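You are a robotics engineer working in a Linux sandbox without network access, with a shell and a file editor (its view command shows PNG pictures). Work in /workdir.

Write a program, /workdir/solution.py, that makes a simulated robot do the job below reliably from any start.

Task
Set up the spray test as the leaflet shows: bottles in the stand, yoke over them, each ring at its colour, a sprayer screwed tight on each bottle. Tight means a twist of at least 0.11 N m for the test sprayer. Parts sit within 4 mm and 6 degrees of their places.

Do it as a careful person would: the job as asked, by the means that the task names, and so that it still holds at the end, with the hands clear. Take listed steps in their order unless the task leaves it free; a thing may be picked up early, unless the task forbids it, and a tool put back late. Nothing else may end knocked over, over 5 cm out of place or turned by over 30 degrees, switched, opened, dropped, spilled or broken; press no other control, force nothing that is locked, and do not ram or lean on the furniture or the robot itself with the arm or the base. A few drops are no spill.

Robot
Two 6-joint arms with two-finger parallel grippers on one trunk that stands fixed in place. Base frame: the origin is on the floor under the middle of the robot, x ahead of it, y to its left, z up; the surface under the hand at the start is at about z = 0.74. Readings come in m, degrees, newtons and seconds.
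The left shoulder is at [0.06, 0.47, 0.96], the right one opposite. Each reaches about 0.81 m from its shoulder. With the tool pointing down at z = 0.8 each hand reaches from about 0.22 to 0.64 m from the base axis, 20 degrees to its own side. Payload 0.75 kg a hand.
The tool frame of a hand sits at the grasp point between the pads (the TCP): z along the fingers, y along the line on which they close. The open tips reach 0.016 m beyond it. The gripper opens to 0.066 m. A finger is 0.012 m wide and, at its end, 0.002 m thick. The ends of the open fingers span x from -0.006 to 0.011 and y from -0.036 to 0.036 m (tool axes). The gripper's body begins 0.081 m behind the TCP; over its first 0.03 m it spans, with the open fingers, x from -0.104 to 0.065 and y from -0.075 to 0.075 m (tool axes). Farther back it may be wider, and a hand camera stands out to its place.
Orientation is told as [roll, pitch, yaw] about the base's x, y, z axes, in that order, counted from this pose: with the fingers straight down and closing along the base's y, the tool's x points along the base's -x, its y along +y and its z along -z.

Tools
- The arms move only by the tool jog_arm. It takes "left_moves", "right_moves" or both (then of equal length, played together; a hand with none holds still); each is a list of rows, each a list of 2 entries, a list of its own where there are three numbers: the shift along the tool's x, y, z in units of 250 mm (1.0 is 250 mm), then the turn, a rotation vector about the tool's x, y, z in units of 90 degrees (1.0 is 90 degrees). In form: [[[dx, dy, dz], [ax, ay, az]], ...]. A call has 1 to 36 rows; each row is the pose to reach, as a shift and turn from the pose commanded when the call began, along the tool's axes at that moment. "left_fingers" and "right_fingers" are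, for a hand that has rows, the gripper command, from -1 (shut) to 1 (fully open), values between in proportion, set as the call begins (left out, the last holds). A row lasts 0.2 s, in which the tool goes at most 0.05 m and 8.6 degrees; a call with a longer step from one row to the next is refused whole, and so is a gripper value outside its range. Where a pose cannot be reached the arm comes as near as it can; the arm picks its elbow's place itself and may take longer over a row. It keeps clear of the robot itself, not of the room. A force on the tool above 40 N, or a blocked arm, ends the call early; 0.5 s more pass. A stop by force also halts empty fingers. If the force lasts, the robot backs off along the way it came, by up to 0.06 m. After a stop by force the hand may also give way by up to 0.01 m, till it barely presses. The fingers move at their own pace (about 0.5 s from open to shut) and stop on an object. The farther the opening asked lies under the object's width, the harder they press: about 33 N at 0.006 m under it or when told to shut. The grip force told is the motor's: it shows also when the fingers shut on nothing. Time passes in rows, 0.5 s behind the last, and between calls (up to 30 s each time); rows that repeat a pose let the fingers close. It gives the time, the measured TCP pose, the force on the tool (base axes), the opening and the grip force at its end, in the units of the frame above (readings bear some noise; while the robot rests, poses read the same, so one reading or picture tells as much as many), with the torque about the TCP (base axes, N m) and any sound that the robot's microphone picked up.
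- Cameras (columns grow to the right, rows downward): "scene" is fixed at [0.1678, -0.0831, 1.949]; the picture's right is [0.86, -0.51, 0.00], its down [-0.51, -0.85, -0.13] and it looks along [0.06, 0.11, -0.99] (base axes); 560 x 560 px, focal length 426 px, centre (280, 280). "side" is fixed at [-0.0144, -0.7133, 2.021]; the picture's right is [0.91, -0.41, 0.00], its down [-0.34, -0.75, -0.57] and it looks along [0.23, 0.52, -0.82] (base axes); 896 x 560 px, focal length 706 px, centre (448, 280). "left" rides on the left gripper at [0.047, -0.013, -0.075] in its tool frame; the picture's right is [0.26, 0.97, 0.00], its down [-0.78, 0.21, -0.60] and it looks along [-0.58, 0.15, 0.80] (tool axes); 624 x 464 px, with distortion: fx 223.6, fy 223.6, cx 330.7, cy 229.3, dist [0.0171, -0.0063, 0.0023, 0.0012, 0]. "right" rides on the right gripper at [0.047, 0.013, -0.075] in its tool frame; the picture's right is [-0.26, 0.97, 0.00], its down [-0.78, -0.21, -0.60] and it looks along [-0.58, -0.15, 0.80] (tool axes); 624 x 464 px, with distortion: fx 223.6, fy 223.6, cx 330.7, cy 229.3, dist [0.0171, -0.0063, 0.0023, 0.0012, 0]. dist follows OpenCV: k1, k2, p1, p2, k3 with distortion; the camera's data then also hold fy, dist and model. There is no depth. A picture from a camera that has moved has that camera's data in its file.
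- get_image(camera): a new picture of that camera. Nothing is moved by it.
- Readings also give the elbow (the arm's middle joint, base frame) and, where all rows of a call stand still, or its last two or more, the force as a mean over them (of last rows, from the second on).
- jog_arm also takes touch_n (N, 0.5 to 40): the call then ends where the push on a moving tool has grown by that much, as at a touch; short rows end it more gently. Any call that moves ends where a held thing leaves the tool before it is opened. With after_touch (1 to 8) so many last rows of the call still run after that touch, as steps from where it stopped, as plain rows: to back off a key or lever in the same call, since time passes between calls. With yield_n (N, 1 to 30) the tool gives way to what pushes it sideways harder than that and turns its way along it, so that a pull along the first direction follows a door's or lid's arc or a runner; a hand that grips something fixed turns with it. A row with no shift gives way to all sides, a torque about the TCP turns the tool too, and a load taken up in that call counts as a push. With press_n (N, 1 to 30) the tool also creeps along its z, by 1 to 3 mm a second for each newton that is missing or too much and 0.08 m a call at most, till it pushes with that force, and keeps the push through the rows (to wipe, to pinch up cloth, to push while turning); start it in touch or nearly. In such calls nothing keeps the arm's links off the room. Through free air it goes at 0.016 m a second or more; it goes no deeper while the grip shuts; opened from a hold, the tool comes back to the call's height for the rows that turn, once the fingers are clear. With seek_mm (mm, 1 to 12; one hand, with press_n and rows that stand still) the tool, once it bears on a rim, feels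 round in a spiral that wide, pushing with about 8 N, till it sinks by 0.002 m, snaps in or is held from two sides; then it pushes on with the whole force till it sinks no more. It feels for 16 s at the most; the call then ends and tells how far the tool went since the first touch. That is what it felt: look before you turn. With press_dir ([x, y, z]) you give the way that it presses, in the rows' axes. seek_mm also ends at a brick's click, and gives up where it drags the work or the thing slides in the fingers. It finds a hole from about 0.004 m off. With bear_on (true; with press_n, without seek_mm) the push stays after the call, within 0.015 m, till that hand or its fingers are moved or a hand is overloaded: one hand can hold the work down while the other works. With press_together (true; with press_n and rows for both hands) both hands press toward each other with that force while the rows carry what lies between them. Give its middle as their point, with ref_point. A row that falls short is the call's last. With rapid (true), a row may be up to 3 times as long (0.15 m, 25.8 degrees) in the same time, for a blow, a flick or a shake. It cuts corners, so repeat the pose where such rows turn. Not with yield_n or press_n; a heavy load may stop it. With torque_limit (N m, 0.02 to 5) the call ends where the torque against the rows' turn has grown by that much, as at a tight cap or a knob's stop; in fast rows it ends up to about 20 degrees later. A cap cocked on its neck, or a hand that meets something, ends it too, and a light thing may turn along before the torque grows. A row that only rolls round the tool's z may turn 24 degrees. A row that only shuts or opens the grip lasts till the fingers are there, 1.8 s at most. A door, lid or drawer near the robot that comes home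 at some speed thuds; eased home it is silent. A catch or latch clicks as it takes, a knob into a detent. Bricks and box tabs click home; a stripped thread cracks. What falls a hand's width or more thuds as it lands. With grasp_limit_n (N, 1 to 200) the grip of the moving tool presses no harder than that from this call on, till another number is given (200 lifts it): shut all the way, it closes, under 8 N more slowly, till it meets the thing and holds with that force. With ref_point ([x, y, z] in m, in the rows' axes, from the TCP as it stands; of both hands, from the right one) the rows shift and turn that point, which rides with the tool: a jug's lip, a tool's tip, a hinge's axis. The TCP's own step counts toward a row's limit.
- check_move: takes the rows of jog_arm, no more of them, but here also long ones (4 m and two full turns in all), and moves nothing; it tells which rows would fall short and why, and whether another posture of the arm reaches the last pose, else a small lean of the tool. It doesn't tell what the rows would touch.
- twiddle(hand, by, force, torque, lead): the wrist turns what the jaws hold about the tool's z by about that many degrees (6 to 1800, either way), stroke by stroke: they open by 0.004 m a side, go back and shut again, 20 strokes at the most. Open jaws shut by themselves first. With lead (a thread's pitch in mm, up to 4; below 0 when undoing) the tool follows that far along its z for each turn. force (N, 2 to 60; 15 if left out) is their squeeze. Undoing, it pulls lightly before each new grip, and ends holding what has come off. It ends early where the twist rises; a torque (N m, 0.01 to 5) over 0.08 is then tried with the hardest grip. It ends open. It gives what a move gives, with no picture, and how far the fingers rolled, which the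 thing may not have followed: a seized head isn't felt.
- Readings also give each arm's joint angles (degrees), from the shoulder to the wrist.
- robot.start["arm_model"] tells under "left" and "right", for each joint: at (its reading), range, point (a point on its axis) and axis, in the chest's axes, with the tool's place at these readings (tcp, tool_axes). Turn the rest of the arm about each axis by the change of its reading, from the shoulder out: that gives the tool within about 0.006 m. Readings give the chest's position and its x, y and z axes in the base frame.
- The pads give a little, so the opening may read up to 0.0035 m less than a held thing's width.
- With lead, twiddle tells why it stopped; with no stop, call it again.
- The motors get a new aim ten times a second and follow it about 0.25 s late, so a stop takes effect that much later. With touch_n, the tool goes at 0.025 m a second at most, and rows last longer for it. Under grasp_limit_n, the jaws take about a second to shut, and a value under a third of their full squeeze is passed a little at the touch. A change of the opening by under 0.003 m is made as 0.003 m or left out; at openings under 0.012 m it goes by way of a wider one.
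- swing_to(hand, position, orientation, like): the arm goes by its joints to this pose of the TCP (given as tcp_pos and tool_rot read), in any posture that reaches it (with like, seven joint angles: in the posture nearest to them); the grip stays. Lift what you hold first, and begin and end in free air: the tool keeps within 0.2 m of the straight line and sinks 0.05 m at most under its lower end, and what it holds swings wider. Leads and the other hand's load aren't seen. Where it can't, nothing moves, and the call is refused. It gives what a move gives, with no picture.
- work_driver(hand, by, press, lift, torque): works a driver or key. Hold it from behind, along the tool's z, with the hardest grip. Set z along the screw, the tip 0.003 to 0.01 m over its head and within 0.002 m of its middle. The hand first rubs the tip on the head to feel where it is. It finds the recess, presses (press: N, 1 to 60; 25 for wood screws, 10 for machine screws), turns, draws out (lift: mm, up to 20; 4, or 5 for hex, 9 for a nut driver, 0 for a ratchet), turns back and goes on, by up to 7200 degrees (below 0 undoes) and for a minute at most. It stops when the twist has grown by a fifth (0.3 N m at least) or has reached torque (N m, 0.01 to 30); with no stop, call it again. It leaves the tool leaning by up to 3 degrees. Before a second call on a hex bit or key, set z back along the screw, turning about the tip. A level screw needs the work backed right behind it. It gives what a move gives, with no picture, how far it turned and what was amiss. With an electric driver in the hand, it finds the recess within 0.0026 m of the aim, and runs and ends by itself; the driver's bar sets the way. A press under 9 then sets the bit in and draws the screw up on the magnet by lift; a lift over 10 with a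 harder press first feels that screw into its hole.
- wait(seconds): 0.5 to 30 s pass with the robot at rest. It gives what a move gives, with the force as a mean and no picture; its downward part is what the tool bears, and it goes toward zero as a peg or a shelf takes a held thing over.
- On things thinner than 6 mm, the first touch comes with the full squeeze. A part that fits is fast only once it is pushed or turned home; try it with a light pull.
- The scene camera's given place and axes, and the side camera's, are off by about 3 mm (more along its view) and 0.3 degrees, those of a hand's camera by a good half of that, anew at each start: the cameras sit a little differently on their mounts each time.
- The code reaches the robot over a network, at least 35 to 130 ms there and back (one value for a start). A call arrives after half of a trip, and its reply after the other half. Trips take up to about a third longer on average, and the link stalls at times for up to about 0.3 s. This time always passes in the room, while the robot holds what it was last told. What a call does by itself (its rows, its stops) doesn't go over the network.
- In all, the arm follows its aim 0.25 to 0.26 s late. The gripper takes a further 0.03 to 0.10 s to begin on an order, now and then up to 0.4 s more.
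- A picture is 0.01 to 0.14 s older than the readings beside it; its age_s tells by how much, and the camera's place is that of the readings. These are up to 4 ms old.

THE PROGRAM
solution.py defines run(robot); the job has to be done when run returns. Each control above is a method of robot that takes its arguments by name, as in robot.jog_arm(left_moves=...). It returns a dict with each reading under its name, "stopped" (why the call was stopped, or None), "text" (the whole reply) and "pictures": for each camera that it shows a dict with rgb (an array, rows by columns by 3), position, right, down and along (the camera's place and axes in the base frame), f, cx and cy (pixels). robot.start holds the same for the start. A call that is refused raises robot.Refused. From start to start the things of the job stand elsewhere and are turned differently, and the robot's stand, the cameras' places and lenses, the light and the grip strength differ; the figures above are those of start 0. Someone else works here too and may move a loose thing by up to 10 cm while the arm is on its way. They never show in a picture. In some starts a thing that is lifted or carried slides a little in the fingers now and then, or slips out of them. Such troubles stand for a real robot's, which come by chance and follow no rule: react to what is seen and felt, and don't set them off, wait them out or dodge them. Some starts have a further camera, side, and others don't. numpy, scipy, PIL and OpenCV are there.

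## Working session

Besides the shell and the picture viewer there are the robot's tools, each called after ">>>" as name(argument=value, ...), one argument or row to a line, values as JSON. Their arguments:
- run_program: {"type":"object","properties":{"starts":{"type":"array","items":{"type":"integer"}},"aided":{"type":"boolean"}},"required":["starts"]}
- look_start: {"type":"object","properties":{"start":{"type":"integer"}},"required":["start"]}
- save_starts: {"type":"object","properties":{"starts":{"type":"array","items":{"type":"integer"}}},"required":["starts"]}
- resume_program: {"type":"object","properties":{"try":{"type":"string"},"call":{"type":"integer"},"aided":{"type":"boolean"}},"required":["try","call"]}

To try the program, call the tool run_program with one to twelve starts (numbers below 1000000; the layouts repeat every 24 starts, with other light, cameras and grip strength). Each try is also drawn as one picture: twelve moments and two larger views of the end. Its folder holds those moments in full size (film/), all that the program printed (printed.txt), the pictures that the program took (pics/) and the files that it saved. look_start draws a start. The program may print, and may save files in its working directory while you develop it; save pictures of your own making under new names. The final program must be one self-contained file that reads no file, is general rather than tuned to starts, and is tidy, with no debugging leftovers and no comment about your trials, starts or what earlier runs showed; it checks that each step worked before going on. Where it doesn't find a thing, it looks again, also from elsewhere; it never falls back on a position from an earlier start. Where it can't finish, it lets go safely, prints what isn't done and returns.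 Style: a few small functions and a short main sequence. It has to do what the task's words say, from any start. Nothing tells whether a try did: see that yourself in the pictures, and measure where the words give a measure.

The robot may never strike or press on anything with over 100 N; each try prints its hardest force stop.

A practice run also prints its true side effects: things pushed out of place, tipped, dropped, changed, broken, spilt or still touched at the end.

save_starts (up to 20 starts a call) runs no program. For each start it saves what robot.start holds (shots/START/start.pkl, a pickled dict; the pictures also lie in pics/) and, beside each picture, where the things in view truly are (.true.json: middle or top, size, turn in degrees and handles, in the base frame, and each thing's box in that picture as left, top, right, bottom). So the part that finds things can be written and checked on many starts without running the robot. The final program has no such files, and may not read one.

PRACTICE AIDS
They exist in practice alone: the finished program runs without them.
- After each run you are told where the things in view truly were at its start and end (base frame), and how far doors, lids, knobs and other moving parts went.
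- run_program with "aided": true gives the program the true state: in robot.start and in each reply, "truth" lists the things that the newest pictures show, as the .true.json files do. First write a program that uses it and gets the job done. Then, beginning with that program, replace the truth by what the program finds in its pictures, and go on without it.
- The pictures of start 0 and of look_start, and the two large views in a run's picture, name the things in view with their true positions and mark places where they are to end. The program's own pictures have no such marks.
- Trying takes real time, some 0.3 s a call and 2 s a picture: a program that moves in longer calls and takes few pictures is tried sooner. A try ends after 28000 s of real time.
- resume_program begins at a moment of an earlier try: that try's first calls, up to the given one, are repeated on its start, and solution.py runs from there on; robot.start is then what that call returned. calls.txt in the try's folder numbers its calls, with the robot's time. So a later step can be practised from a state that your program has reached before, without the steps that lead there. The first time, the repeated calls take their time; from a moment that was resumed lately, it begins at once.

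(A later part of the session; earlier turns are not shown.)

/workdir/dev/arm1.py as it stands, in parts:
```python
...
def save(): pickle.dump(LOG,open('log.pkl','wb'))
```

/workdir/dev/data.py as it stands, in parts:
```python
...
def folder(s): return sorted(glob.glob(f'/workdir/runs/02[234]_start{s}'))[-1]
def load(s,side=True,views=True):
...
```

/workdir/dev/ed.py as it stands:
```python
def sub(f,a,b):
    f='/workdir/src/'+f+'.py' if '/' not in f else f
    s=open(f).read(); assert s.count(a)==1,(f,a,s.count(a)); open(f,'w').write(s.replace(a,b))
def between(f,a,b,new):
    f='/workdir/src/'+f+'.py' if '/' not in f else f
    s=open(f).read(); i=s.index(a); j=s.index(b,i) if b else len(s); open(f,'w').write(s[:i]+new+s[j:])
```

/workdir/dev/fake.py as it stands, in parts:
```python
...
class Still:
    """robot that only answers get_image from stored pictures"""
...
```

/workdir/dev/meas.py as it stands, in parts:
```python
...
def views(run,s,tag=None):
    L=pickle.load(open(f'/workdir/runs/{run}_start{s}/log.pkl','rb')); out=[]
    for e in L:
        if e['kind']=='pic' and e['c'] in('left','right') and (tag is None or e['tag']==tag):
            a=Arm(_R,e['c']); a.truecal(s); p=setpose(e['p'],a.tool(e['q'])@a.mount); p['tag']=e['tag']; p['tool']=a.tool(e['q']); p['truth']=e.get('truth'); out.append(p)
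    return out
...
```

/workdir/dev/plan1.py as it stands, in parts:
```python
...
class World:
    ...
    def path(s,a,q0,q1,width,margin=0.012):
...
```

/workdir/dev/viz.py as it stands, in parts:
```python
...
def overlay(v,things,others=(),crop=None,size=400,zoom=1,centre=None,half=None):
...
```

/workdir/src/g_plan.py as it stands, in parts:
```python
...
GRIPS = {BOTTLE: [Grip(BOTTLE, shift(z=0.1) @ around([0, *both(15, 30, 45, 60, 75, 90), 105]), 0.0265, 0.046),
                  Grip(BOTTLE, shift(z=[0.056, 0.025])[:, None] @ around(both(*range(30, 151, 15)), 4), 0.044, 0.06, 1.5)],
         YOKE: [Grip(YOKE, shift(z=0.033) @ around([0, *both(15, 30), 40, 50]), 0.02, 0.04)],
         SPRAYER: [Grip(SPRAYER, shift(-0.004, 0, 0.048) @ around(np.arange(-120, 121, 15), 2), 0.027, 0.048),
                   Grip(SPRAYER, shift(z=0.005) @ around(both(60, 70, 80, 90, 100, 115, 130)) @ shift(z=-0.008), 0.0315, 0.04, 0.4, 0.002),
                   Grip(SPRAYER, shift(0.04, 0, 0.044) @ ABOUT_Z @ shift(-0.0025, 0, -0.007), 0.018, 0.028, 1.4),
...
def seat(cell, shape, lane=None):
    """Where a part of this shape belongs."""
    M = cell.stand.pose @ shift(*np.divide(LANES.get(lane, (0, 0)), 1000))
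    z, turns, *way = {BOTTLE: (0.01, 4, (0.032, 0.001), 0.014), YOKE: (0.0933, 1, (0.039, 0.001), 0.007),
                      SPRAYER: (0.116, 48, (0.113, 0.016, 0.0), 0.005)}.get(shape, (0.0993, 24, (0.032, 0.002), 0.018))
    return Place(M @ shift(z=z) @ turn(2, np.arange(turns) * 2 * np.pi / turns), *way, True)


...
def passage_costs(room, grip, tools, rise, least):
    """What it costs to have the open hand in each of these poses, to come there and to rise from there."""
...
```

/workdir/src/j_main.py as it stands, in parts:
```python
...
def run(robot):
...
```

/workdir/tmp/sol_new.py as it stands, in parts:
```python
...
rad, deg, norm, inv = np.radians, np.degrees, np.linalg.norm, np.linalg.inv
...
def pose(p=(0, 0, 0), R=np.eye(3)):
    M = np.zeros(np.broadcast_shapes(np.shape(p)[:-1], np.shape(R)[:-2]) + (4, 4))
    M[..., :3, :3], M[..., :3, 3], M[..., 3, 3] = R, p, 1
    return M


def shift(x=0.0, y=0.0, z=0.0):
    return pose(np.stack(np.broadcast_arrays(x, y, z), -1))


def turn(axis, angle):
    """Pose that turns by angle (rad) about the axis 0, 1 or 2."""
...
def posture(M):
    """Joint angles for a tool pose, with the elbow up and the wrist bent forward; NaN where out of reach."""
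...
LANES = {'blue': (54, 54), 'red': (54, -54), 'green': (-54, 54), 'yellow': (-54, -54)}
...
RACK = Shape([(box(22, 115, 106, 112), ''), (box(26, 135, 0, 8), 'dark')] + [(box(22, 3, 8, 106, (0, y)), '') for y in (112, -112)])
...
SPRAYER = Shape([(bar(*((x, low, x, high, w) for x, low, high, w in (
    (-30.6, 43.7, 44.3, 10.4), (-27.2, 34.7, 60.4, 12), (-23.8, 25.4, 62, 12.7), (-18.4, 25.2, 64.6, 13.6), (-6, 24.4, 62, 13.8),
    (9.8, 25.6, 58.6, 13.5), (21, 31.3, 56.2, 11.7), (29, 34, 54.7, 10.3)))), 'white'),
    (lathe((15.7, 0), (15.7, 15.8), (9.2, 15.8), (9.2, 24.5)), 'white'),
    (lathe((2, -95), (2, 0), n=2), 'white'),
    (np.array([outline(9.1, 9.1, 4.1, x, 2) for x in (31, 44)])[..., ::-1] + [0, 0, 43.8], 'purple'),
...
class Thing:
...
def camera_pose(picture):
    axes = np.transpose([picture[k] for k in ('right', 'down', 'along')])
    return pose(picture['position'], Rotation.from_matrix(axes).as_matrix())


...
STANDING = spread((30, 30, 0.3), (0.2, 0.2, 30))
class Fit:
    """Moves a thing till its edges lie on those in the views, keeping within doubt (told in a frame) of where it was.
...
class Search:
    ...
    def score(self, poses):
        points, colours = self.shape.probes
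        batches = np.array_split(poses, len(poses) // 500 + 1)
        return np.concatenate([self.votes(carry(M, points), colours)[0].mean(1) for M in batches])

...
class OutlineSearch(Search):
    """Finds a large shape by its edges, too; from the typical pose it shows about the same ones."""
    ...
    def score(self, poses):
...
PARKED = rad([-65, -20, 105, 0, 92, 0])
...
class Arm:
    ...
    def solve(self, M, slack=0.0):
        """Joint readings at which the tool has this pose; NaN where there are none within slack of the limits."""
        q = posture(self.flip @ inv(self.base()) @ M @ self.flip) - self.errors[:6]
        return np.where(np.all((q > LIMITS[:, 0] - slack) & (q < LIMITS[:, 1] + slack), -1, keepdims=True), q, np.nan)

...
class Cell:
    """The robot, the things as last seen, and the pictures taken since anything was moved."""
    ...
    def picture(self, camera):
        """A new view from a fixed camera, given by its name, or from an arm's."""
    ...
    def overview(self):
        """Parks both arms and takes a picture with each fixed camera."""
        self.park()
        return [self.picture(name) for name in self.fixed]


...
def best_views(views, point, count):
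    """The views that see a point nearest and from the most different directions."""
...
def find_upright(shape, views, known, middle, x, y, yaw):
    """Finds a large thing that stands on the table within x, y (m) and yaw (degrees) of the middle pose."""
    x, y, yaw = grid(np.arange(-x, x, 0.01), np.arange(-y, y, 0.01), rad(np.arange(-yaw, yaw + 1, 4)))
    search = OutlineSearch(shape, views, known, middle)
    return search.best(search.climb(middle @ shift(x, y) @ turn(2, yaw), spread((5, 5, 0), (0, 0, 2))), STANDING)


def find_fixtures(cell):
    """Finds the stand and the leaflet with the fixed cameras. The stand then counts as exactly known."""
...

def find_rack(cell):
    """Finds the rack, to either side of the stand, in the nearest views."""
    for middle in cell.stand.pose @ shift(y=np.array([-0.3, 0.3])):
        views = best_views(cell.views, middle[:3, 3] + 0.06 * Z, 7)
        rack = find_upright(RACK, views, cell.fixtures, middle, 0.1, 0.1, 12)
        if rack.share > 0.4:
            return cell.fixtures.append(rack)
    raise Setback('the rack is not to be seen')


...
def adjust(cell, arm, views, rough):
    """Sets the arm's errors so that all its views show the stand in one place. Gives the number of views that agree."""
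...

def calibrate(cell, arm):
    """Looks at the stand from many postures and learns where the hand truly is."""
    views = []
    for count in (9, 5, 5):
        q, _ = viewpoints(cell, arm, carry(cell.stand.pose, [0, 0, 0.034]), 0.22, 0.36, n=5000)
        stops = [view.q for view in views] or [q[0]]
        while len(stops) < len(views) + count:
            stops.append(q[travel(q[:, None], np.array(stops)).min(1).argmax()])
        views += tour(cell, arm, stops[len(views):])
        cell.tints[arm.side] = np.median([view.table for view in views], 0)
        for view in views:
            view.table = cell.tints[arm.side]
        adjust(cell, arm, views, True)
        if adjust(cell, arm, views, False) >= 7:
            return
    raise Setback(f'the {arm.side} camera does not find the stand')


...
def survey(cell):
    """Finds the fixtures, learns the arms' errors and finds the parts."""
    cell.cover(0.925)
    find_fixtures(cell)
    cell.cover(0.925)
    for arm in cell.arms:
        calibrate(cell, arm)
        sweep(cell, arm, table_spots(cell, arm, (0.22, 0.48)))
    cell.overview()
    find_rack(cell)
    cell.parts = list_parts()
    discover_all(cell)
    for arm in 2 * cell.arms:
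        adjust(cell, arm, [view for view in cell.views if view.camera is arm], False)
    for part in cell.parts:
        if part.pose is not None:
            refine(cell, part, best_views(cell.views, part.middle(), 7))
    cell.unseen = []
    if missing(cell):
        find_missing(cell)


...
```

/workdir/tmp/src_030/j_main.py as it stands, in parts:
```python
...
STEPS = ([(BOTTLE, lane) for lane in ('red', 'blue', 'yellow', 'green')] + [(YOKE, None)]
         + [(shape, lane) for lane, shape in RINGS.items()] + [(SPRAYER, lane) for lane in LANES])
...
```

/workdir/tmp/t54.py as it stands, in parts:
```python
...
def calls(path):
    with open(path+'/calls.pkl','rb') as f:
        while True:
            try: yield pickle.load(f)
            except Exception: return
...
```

```bash
cd /workdir; cat runs/020_start9/solution.py | head -80; cat runs/020_start9/printed.txt | tail -40
```

```text
import sys; sys.path.insert(0,'/workdir/dev')
from exp1 import *
def run(robot):
    robot.start=robot.wait(seconds=.5)
    e=Exp(robot); L,R=e.L,e.R; e.after_yoke()
    def tr(tag=''):
        p=L.pic(tag='watch'); print(tag,[(t['centre'],t['yaw'],t['tilt']) for t in LOG[-1]['truth'] if ('sprayer' in t['name'] or 'bottle' in t['name']) and norm(np.array(t['centre'][:2])-POCK['yellow'][:2])<.02],[l for l in R.reply['text'].split('\n')[19:] if 'chest' not in l and 'allow' not in l])
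    try:
        L.swing(L.solve(hand_pose((0.3,0.5,1.1)))); R.swing(R.solve(hand_pose((0.3,-0.4,1.1))))
        W=e.world(); cand=[]
        for roll in np.arange(0,6.3,.2):
            q=L.solve(look_pose(L,POCK['yellow']+[0,0,.865],unit(np.array([.5,-1,-.25])),.24,roll),HOME)
            if q is not None and W.clear(L,[q],.066)[0]>.01: cand.append(q)
        W.go(L,min(cand,key=lambda q:np.abs(q-HOME).sum()))
        G=hand_pose((0,0,.050),np.pi); a0=rad(180); g=pose(POCK['yellow']+[0,0,.856])@turn(2,a0)
        e.pick(R,'sprayer',G,.05,.115)
        R.jmove(shift(z=.115)@g@G); R.settle(n=2,hold=2,relax=1)
        for z in (.09,.03,.012,.004):
            R.line(shift(z=z)@g@G,hold=2,step=.008); e.rep(R,'z %.3f'%z)
        tr('held')
        R.grip(.05); tr('released')
        R.line(shift(z=.05)@g@G); R.grip(0); tr('left alone')
        def crank(a,z=0): return hand_pose(POCK['yellow']+[.038*np.cos(a),.038*np.sin(a),.856+.040+z],rad(58),rad(25))@shift(z=-.014)
        a=a0-rad(35); R.jmove(crank(a,.04)); R.line(crank(a))
        for k in range(7):
            R.follow([R.solve(crank(a+rad(5)*i)) for i in range(1,4)],hold=2,learn=0); a+=rad(15)
            t=np.array([np.sin(a),-np.cos(a),0]); print('back a %.0f lag %.1f F %.1f'%(deg(a),R.err()[:3]@t,R.force@t),end=' '); tr()
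        R.line(crank(a-rad(10))); R.line(crank(a-rad(10),.04)); tr('after back'); a0=a+rad(25)
        a=a0+rad(35); R.jmove(crank(a,.04)); R.line(crank(a))
        for k in range(45):
            n=6 if k<7 else 1
            R.follow([R.solve(crank(a-rad(10)*i)) for i in range(1,n+1)],hold=2,learn=0); a-=rad(10)*n
            t=np.array([np.sin(a),-np.cos(a),0]); print('a %.0f turned %.0f lag %.1f F %.1f'%(deg(a),deg(a0-a),-R.err()[:3]@t,-R.force@t),end=' '); tr()
            if -R.err()[:3]@t>7: break
        R.line(crank(a+rad(25))); R.line(crank(a+rad(25),.05)); tr('end')
    finally: save()
   at err [ 0.25 -0.38 -0.09  0.04  0.13 -0.22] F [ 0.3 -0.4 -0.6] T [-0.03  0.   -0.01] w 0.0499 0.0 []
   shut err [ 0.07  0.61  0.11  0.11  0.06 -0.21] F [-1.  -0.1  0. ] T [ 0.07 -0.03  0.  ] w 0.0264 23.1 []
   lift err [-0.25 -0.01  1.67  0.07 -0.08  0.  ] F [-0.8 -0.2 -2.2] T [ 0.04 -0.08  0.01] w 0.0264 23.2 []
   z 0.090 err [ 0.07  0.15  1.45  0.1  -0.04  0.01] F [4.9 6.2 1.6] T [-0.04  0.09  0.02] w 0.0264 22.7 []
   z 0.030 err [-0.88 -0.6  -3.53 -0.02  0.07  0.06] F [0.1 1.5 2.4] T [-0.11  0.05  0.01] w 0.0264 23.4 []
   z 0.012 err [-0.45  0.25 -1.81 -0.05  0.1   0.04] F [-0.4  0.4  1.9] T [-0.11  0.03 -0.02] w 0.0264 23.0 []
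   z 0.004 err [ 0.7   0.72  3.76  0.19 -0.11 -0.03] F [-0.5 -1.5  9.2] T [-0.18  0.04 -0.04] w 0.0264 22.9 []
held [([0.337, -0.024, 0.807], -90.0, 0), ([0.329, -0.023, 0.849], -90.0, 0)] []
released [([0.337, -0.025, 0.807], -90.0, 0), ([0.332, -0.028, 0.843], -89.0, 14)] []
left alone [([0.337, -0.025, 0.807], -90.0, 0), ([0.332, -0.028, 0.843], -89.0, 14)] []
back a 160 lag 2.6 F 3.8  [([0.335, -0.025, 0.808], -88.0, 2), ([0.33, -0.03, 0.842], -86.0, 14)] []
back a 175 lag 3.0 F 3.9  [([0.335, -0.024, 0.807], -89.0, 2), ([0.33, -0.026, 0.842], -78.0, 11)] []
back a 190 lag 4.1 F 3.1  [([0.335, -0.025, 0.807], -89.0, 2), ([0.33, -0.028, 0.842], -67.0, 12)] []
back a 205 lag 3.9 F 4.2  [([0.336, -0.026, 0.807], -90.0, 1), ([0.332, -0.026, 0.843], -62.0, 16)] []
back a 220 lag 6.3 F 3.6  [([0.337, -0.026, 0.807], -90.0, 2), ([0.335, -0.028, 0.843], -52.0, 16)] []
back a 235 lag 8.3 F 4.6  [([0.337, -0.025, 0.807], -89.0, 2), ([0.337, -0.029, 0.843], -38.0, 15)] []
back a 250 lag 4.4 F 4.8  [([0.338, -0.024, 0.807], -89.0, 2), ([0.337, -0.027, 0.842], -22.0, 10)] []
after back [([0.336, -0.025, 0.807], -91.0, 0), ([0.333, -0.031, 0.841], -28.0, 0)] []
a 250 turned 25 lag 4.2 F 2.9  [([0.335, -0.024, 0.808], -92.0, 2), ([0.33, -0.03, 0.841], -33.0, 2)] []
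a 190 turned 85 lag 3.6 F 4.2  [([0.336, -0.023, 0.808], -92.0, 2), ([0.328, -0.022, 0.841], -91.0, 2)] []
a 130 turned 145 lag -0.7 F 5.0  [([0.337, -0.023, 0.808], -92.0, 2), ([0.335, -0.015, 0.84], -162.0, 2)] []
a 70 turned 205 lag 4.3 F 2.3  [([0.337, -0.025, 0.808], -90.0, 2), ([0.345, -0.022, 0.84], 117.0, 3)] []
a 10 turned 265 lag 0.4 F 5.1  [([0.336, -0.025, 0.808], -90.0, 2), ([0.341, -0.032, 0.839], 39.0, 2)] []
a -50 turned 325 lag -0.9 F 5.4  [([0.336, -0.025, 0.808], -92.0, 2), ([0.336, -0.034, 0.838], 3.0, 2)] []
a -110 turned 385 lag 5.1 F 1.9  [([0.335, -0.024, 0.808], -92.0, 2), ([0.33, -0.03, 0.838], -31.0, 2)] []
a -120 turned 395 lag 5.1 F 0.6  [([0.335, -0.023, 0.808], -92.0, 2), ([0.33, -0.029, 0.838], -39.0, 2)] []
a -130 turned 405 lag 5.3 F 1.6  [([0.335, -0.023, 0.808], -92.0, 2), ([0.329, -0.027, 0.838], -46.0, 2)] []
a -140 turned 415 lag 4.9 F 2.9  [([0.335, -0.023, 0.808], -92.0, 2), ([0.329, -0.026, 0.838], -58.0, 2)] []
a -150 turned 425 lag 4.2 F 2.4  [([0.335, -0.023, 0.808], -92.0, 2), ([0.328, -0.024, 0.838], -69.0, 2)] []
a -160 turned 435 lag 4.0 F 2.4  [([0.336, -0.023, 0.808], -92.0, 2), ([0.328, -0.023, 0.838], -80.0, 2)] []
a -170 turned 445 lag 3.7 F 3.6  [([0.336, -0.023, 0.808], -92.0, 2), ([0.328, -0.022, 0.838], -89.0, 2)] []
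a -180 turned 455 lag 3.6 F 6.6  [([0.336, -0.023, 0.808], -92.0, 2), ([0.329, -0.02, 0.838], -99.0, 2)] []
a -190 turned 465 lag 3.4 F 9.7  [([0.336, -0.023, 0.808], -92.0, 2), ([0.33, -0.019, 0.837], -110.0, 2)] []
a -200 turned 475 lag 4.0 F 10.6  [([0.336, -0.023, 0.808], -92.0, 2), ([0.33, -0.018, 0.837], -119.0, 2)] []
a -210 turned 485 lag 7.9 F 25.6  [([0.337, -0.022, 0.808], -93.0, 2), ([0.331, -0.018, 0.837], -120.0, 2)] []
end [([0.336, -0.024, 0.807], -92.0, 0), ([0.33, -0.021, 0.837], -120.0, 0)] []
```

```bash
cd /workdir; export OMP_NUM_THREADS=1 OPENBLAS_NUM_THREADS=1
cat > tmp/t59.py <<'E'
import sys,builtins,time,json; sys.path[:0]=['/workdir/src','/workdir/dev']
from data import *
from j_main import *
from PIL import Image
import viz
builtins.note=print; builtins.show=builtins.judge=lambda *a:None
np.set_printoptions(precision=2,suppress=True,linewidth=200)
d='/workdir/runs/035_start203/pics/'
def pic(n):
    p=json.load(open(d+n+'.json')); p['rgb']=np.array(Image.open(d+n+'.png').convert('RGB')); return p
start=dict(next(calls(folder(11)))[2]); r=Still(start,{}); cell=Cell(r)
cell.fixed={k:camera_pose(pic('000_'+k)) for k in('scene','side')}
for a in cell.arms: a.q=a.goal=PARKED.copy()
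r.pics={'scene':pic('007_scene'),'side':pic('008_side')}
find_fixtures(cell); print(cell.stand.pose[:3,3],cell.stand.share,cell.leaflet.share)
names=sorted(f[:-4] for f in os.listdir(d) if f.endswith('png') and 9<int(f[:3])<93) if (os:=__import__('os')) else 0
for a in cell.arms:
    V=[]
    for n in [n for n in names if n.endswith(a.side)]:
        p=pic(n); a.q=posture(a.flip@camera_pose(p)@inv(a.mount)@a.flip); r.pics={a.side:p}; V.append(cell.picture(a))
        if len(V)==9:
            cell.tints[a.side]=np.median([v.table for v in V],0)
            for v in V: v.table=cell.tints[a.side]
            adjust(cell,a,V,True); adjust(cell,a,V,False)
    a.q=PARKED.copy()
r.pics={'scene':pic('091_scene'),'side':pic('092_side')}; cell.overview()
middle=cell.stand.pose@shift(y=-.3); views=best_views(cell.views,middle[:3,3]+.06*Z,7)
for k in range(6):
    rk=find_upright(RACK,views,cell.fixtures,middle,.1,.1,12); print(rk.share,(inv(cell.stand.pose)@rk.pose)[:3,3]*1000)
true=Thing('',RACK,cell.stand.pose@shift(.03,-.305)); S=OutlineSearch(RACK,views,cell.fixtures,middle)
print(S.score(np.array([true.pose,rk.pose])),Fit(true,views,cell.fixtures,STANDING).share)
ims=[cv2.resize(viz.overlay(v,[rk],[true],crop=1,zoom=1),(400,300)) for v in views]; ims.append(ims[0]*0)
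Image.fromarray(np.vstack([np.hstack(ims[:4]),np.hstack(ims[4:8])])).save('tmp/m.png')
E
python tmp/t59.py
```

```text
[0.39 0.12 0.74] 0.6328571428571429 0.7942857142857143
left shares [0.87 0.83 0.87 0.77 0.82 0.85 0.87 0.8  0.71] misses [0.75 0.78 1.14 2.23 1.11 0.86 1.26 1.09 7.26]
left shares [0.87 0.83 0.87 0.77 0.82 0.85 0.87 0.8  0.72] misses [0.7  0.56 1.21 2.28 0.99 0.8  1.1  1.06 3.79]
right shares [0.88 0.88 0.88 0.89 0.86 0.87 0.87 0.87 0.86] misses [0.79 0.68 1.06 0.33 1.79 2.98 1.32 0.94 1.57]
right shares [0.87 0.89 0.88 0.88 0.86 0.87 0.87 0.88 0.86] misses [0.77 0.63 1.01 0.26 1.77 2.95 1.31 0.89 1.5 ]
0.40653061224489795 [  26.92 -305.61    0.49]
0.4061224489795918 [  26.92 -305.61    0.49]
0.40530612244897957 [  26.92 -305.61    0.5 ]
0.40653061224489795 [  26.92 -305.61    0.5 ]
0.4069387755102041 [  26.92 -305.61    0.49]
0.40653061224489795 [  26.92 -305.61    0.49]
[2.4  2.71] 0.40040816326530615
```

View /workdir/tmp/m.png

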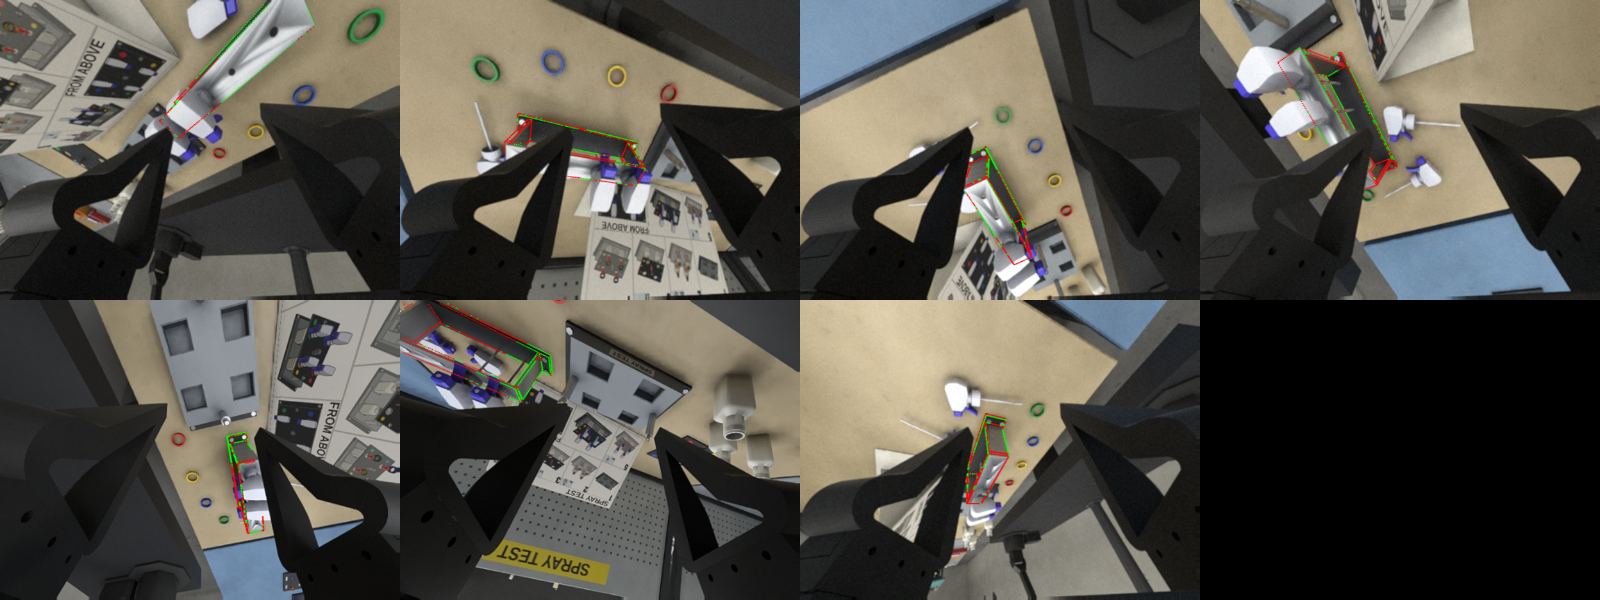

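```bash
cd /workdir; export OMP_NUM_THREADS=1 OPENBLAS_NUM_THREADS=1
cat >> tmp/t59.py <<'E'
print(deg(cell.arms[1].errors[:6]),cell.arms[1].errors[6:9]*1000,deg(cell.arms[1].errors[9:12]))
for k in range(2):
    for arm in cell.arms: adjust(cell, arm, [view for view in cell.views if view.camera is arm], False)
    rk=find_upright(RACK,views,cell.fixtures,middle,.1,.1,12); print(rk.share,(inv(cell.stand.pose)@rk.pose)[:3,3]*1000)
    print(deg(cell.arms[1].errors[:6]),cell.arms[1].errors[6:9]*1000,deg(cell.arms[1].errors[9:12]))
for v in views:
    t=Thing('',RACK,cell.stand.pose@shift(.03,-.305)); f=Fit(t,[v],cell.fixtures,STANDING); print(getattr(v.camera,'side',0),f.share,(inv(cell.stand.pose)@t.pose)[:3,3]*1000)
E
python tmp/t59.py | tail -17; grep -m4 "shares" runs/034_start155/log.txt
```

```text
[2.4  2.71] 0.40040816326530615
[-0.01 -0.22 -0.45 -1.27 -0.41 -0.48] [-0.37 -2.52 -1.93] [-0.03 -0.23 -0.08]
left shares [0.87 0.83 0.87 0.77 0.81 0.85 0.87 0.8  0.72 0.   0.   0.85 0.77 0.84 0.74] misses [0.71 0.65 1.04 2.13 1.09 0.73 0.94 0.98 4.41 0.   0.   1.97 2.08 1.84 0.88]
right shares [0.87 0.89 0.88 0.88 0.86 0.87 0.87 0.88 0.86 0.63 0.   0.75 0.61 0.54 0.24] misses [0.75 0.56 0.93 0.37 2.02 3.03 1.3  0.91 1.43 0.72 0.   0.62 0.53 0.74 0.  ]
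0.5967346938775511 [  29.47 -305.7     0.49]
[ 0.17 -0.11 -0.01 -1.17 -1.2  -0.49] [ 0.67 -7.61  0.13] [-0.03 -0.24  0.24]
left shares [0.87 0.83 0.87 0.78 0.81 0.85 0.86 0.79 0.73 0.   0.   0.85 0.76 0.83 0.74] misses [0.7  0.65 1.07 2.13 1.11 0.75 0.94 0.98 4.43 0.   0.   1.94 2.04 1.81 0.81]
right shares [0.87 0.89 0.88 0.89 0.87 0.88 0.87 0.89 0.87 0.62 0.   0.75 0.61 0.55 0.23] misses [0.73 0.57 0.9  0.33 2.04 3.01 1.35 0.92 1.44 0.51 0.   0.54 0.42 0.59 0.  ]
0.6044897959183674 [  29.66 -305.7     0.44]
[ 0.2  -0.11  0.03 -1.16 -1.29 -0.49] [ 0.45 -8.11  0.34] [-0.03 -0.22  0.26]
right 0.5971428571428572 [  29.33 -305.87   -0.04]
right 0.6057142857142858 [  30.52 -305.8    -0.03]
right 0.5714285714285714 [  29.   -305.27   -0.01]
right 0.6742857142857143 [  29.81 -305.86    0.02]
left 0.6457142857142857 [  29.66 -305.12   -0.02]
left 0.8314285714285714 [  30.63 -306.11    0.03]
right 0.6114285714285714 [  28.17 -303.19    0.02]
[  26   65] left shares [0.88 0.85 0.87 0.72 0.8  0.79 0.8  0.81 0.81] misses [1.05 1.72 1.4  1.77 1.6  1.82 1.79 1.45 9.04]
[  26   65] left shares [0.89 0.85 0.87 0.72 0.83 0.8  0.79 0.81 0.66] misses [1.12 1.68 1.29 1.77 1.34 1.8  1.47 1.24 5.8 ]
[  60  149] right shares [0.91 0.84 0.86 0.89 0.87 0.9  0.8  0.86 0.85] misses [2.84 2.26 0.68 1.32 0.84 0.92 1.31 0.75 0.98]
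[  60  149] right shares [0.9  0.84 0.86 0.89 0.87 0.9  0.8  0.86 0.85] misses [2.45 2.22 0.57 1.24 0.76 0.67 1.26 0.72 1.04]
```

```bash
cd /workdir; export OMP_NUM_THREADS=1 OPENBLAS_NUM_THREADS=1
PYTHONPATH=dev python - <<'E'
from ed import *
sub('e_cell','''def calibrate(cell, arm):''','''def readjust(cell):
    """Refines both arms' errors with all the present views."""
    for arm in 2 * cell.arms:
        adjust(cell, arm, [view for view in cell.views if view.camera is arm], False)


def calibrate(cell, arm):''')
sub('h_move','''    find_rack(cell)
''','''    readjust(cell)
    find_rack(cell)
''')
sub('h_move','''    for arm in 2 * cell.arms:
        adjust(cell, arm, [view for view in cell.views if view.camera is arm], False)
''','''    readjust(cell)
''')
sub('e_cell','if rack.share > 0.4:','if rack.share > 0.36:')
E
rm -rf tmp/src_noaim; cp -r src tmp/src_noaim
cat > tmp/t60.py <<'E'
import sys,builtins,time; sys.path[:0]=['/workdir/src','/workdir/dev']
from data import *
from j_main import *
builtins.note=builtins.show=builtins.judge=lambda *a:None
def full(s,upto):
    cell,truth=load(s,views=False); cell.parts=[]; cell.unseen=[]
    for a in cell.arms: a.q=a.goal=PARKED.copy()
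    for shape,lane in STEPS:
        M=seat(cell,shape,lane).poses[0]
        if shape is SPRAYER:
            if lane==upto: break
            M=M@turn(2,np.pi)
        cell.parts.append(Thing('',shape,M))
    return cell
for s in map(int,sys.argv[1:]):
  for lane in LANES:
    cell=full(s,lane); P=seat(cell,SPRAYER,lane).poses; t=time.time(); run=np.zeros((2,4,48),int)
    for i,arm in enumerate(cell.arms):
        room=cell.room(arm,alone=True)
        for j,grip in enumerate(GRIPS[SPRAYER][:4]):
            tools=P@grip.grasps[:,None]
            c=passage_costs(room,grip,tools.reshape(-1,4,4),0.006,0.001).reshape(tools.shape[:2]); q=arm.solve(tools)
            ok=(c<4.5); smooth=np.abs(q-np.roll(q,1,1)).max(2)<.5
            alive=ok.copy(); n=np.zeros(ok.shape,int)
            for k in range(1,48):
                alive&=np.roll(ok&smooth,-k,1); n+=alive
            run[i,j]=n.max(0)
    f=lambda r:''.join('.' if x==0 else '%x'%min(x//2,15) for x in r)
    print(s,cell.stand.pose[:2,3].round(2),'%-6s'%lane,'head',f(run[:,0].max(0)),'collar',f(run[:,1].max(0)),'noz/rear',f(run[:,2:].max((0,1))),flush=True)
E
(python tmp/t60.py 0 3 9 > tmp/a.txt 2>&1 &  python tmp/t60.py 17 18 20 > tmp/b.txt 2>&1; wait); cat tmp/a.txt tmp/b.txt; python - <<'E'
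import sys; sys.path[:0]=['/workdir/src','/workdir/dev']
from data import *
print([(s,tuple(pickle.load(open(folder(s)+'/cal.pkl','rb'))['fixtures'][0][:2,3].round(2).tolist())) for s in range(24)])
E
```

```text
0 [0.39 0.08] blue   head fffffffffffeeddccbbaffffffffffffffffeeddccbbffff collar 115656565555443322165656565656565656565655443322 noz/rear 444444454545445444434444444445454545444444334444
0 [0.39 0.08] red    head 8776655aa9988776655443988776655aa998877665544398 collar 434343434343434343433221111111434343322111111143 noz/rear 100..0.0.0....0.0.00.0.0.0........000.0001101010
0 [0.39 0.08] green  head fffffffffffeeddccbfffffffffffffffffeeddccbffffff collar 666666655443433226666665544343434666666666666666 noz/rear 444445444444444444444333433434444444444343343333
0 [0.39 0.08] yellow head fffffffffeeddccbbafffffffffffffffeeddccbbaffffff collar 454545454433333333354545443322233335454545454545 noz/rear 111111101010101111111111111111111011111101010111
3 [ 0.39 -0.02] blue   head 7766554aa9988776655443387766554aa998877665544338 collar 110444444444433221112444444444444444444444433221 noz/rear 333333334343444434333333333333434343434343343333
3 [ 0.39 -0.02] red    head eddccbbaaffffffffffffffeeddccbbaaffffffffffffffe collar 555555555555555555544332211105555554433221110555 noz/rear 1111010101010010101111111110000.0.01001111111111
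3 [ 0.39 -0.02] green  head fffffffffeeddccbbafffffffffffffffeeddccbbaffffff collar 555555444433332255555544443333335555555555555555 noz/rear 343444454444444444444333333434444444434343333223
3 [ 0.39 -0.02] yellow head feeddccbbffffffffffffffffeeddccbbfffffffffffffff collar 343434343333333333343434332222233334343434343434 noz/rear 111211111111111121111111111111111111111111111211
9 [0.39 0.03] blue   head fffffffffffeeddccbbafffffffffffffffeeddccbbaffff collar 110555555545443322115555555555555555555555443322 noz/rear 333334333333434344333434343333333333434344333333
9 [0.39 0.03] red    head 88776655487766555443aa9988776655487766555443aa99 collar 444444444444444444443322110101444444332211110144 noz/rear 1111010100.0.01010110101010.0.0.0.00001111111111
9 [0.39 0.03] green  head ffffffffffeeddccbbafffffffffffffffeeddccbbffffff collar 565656554433332216565655544333333656565656565656 noz/rear 444444454544444444444333333434444444444444343333
9 [0.39 0.03] yellow head feeddccbbafffffffffffffffffffeeddcffffffffffffff collar 444444444333333333344444433222133334444444444444 noz/rear 111111101011111111111111111111111111111101010111
17 [0.44 0.12] blue   head ffffffffffffeeddccbbaaffffffffffffffeeddccbbaaff collar 211055555554544332211555555555555555555555544332 noz/rear 434343444444444443333233434444444444343343333343
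17 [0.44 0.12] red    head 22544332aa9988776655443322243322aa99887766554433 collar 12121212121212121212110..10101021212110..1010102 noz/rear .......................0..........0.0.0.........
17 [0.44 0.12] green  head ffffffffffffeeddccbbffffffffffffffffeeddccbbffff collar 656565655444443322656565544444444465656565656565 noz/rear 554545444454545454545444444545555454545454444344
17 [0.44 0.12] yellow head ffffffffffeeddccbbaffffffffffffffffeeddccbbfffff collar 444444444333333333344444434332233334444444444444 noz/rear 111111101111111111111111111111111111111101010111
18 [0.49 0.08] blue   head 322110...599887766555443322110...599887766555443 collar 2110..444444434332211014444444444444444444444332 noz/rear 333333333343433333332223333333333343333332322232
18 [0.49 0.08] red    head 2544332322110.4544333221254433222113254444333221 collar 2121212121212121212110...0.0.021212110...0.0.021 noz/rear .......................00.0.0...................
18 [0.49 0.08] green  head fffffffffffeeddccbbaffffffffffffffffeeddccbbafff collar 656565655444443354656565554444444465656565656565 noz/rear 444444444545454444545444444444454545454545454444
18 [0.49 0.08] yellow head 8776655aa9988776655443988776655aa998877665544398 collar 434343434333333333434343434332233333434343434343 noz/rear 121213322121212112121212121212112121211111111212
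20 [ 0.49 -0.02] blue   head 214433222137766554433221214332212137766554433221 collar 110.0.032323232322110.01032323232323232323232322 noz/rear 222222232323333333322221222222232323232332322222
20 [ 0.49 -0.02] red    head 76655443322110...0.1988776655443322110..11019887 collar 434343434343434343322110.000434343322110.0.04343 noz/rear ...0.0.................0010100..................
20 [ 0.49 -0.02] green  head 8776655aa9988776655443488776655aa998877665544398 collar 444444434343433444444444434343434444444444444444 noz/rear 333343434344444444344433434343434343444444444333
20 [ 0.49 -0.02] yellow head eddccbbafffffffffffffffeeddccbbafffffffffffffffe collar 444444444343434343443434333323434344343434343444 noz/rear 222222212121212222222222222222212122221212122222
[(0, (0.39, 0.08)), (1, (0.39, -0.01)), (2, (0.34, 0.03)), (3, (0.39, -0.02)), (4, (0.44, 0.08)), (5, (0.49, -0.12)), (6, (0.39, -0.02)), (7, (0.44, 0.03)), (8, (0.39, -0.02)), (9, (0.39, 0.03)), (10, (0.39, 0.08)), (11, (0.39, 0.13)), (12, (0.39, -0.02)), (13, (0.39, 0.03)), (14, (0.34, 0.03)), (15, (0.39, 0.08)), (16, (0.44, -0.07)), (17, (0.44, 0.12)), (18, (0.49, 0.08)), (19, (0.4, 0.03)), (20, (0.49, -0.02)), (21, (0.34, 0.13)), (22, (0.49, 0.08)), (23, (0.44, -0.06))]
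```

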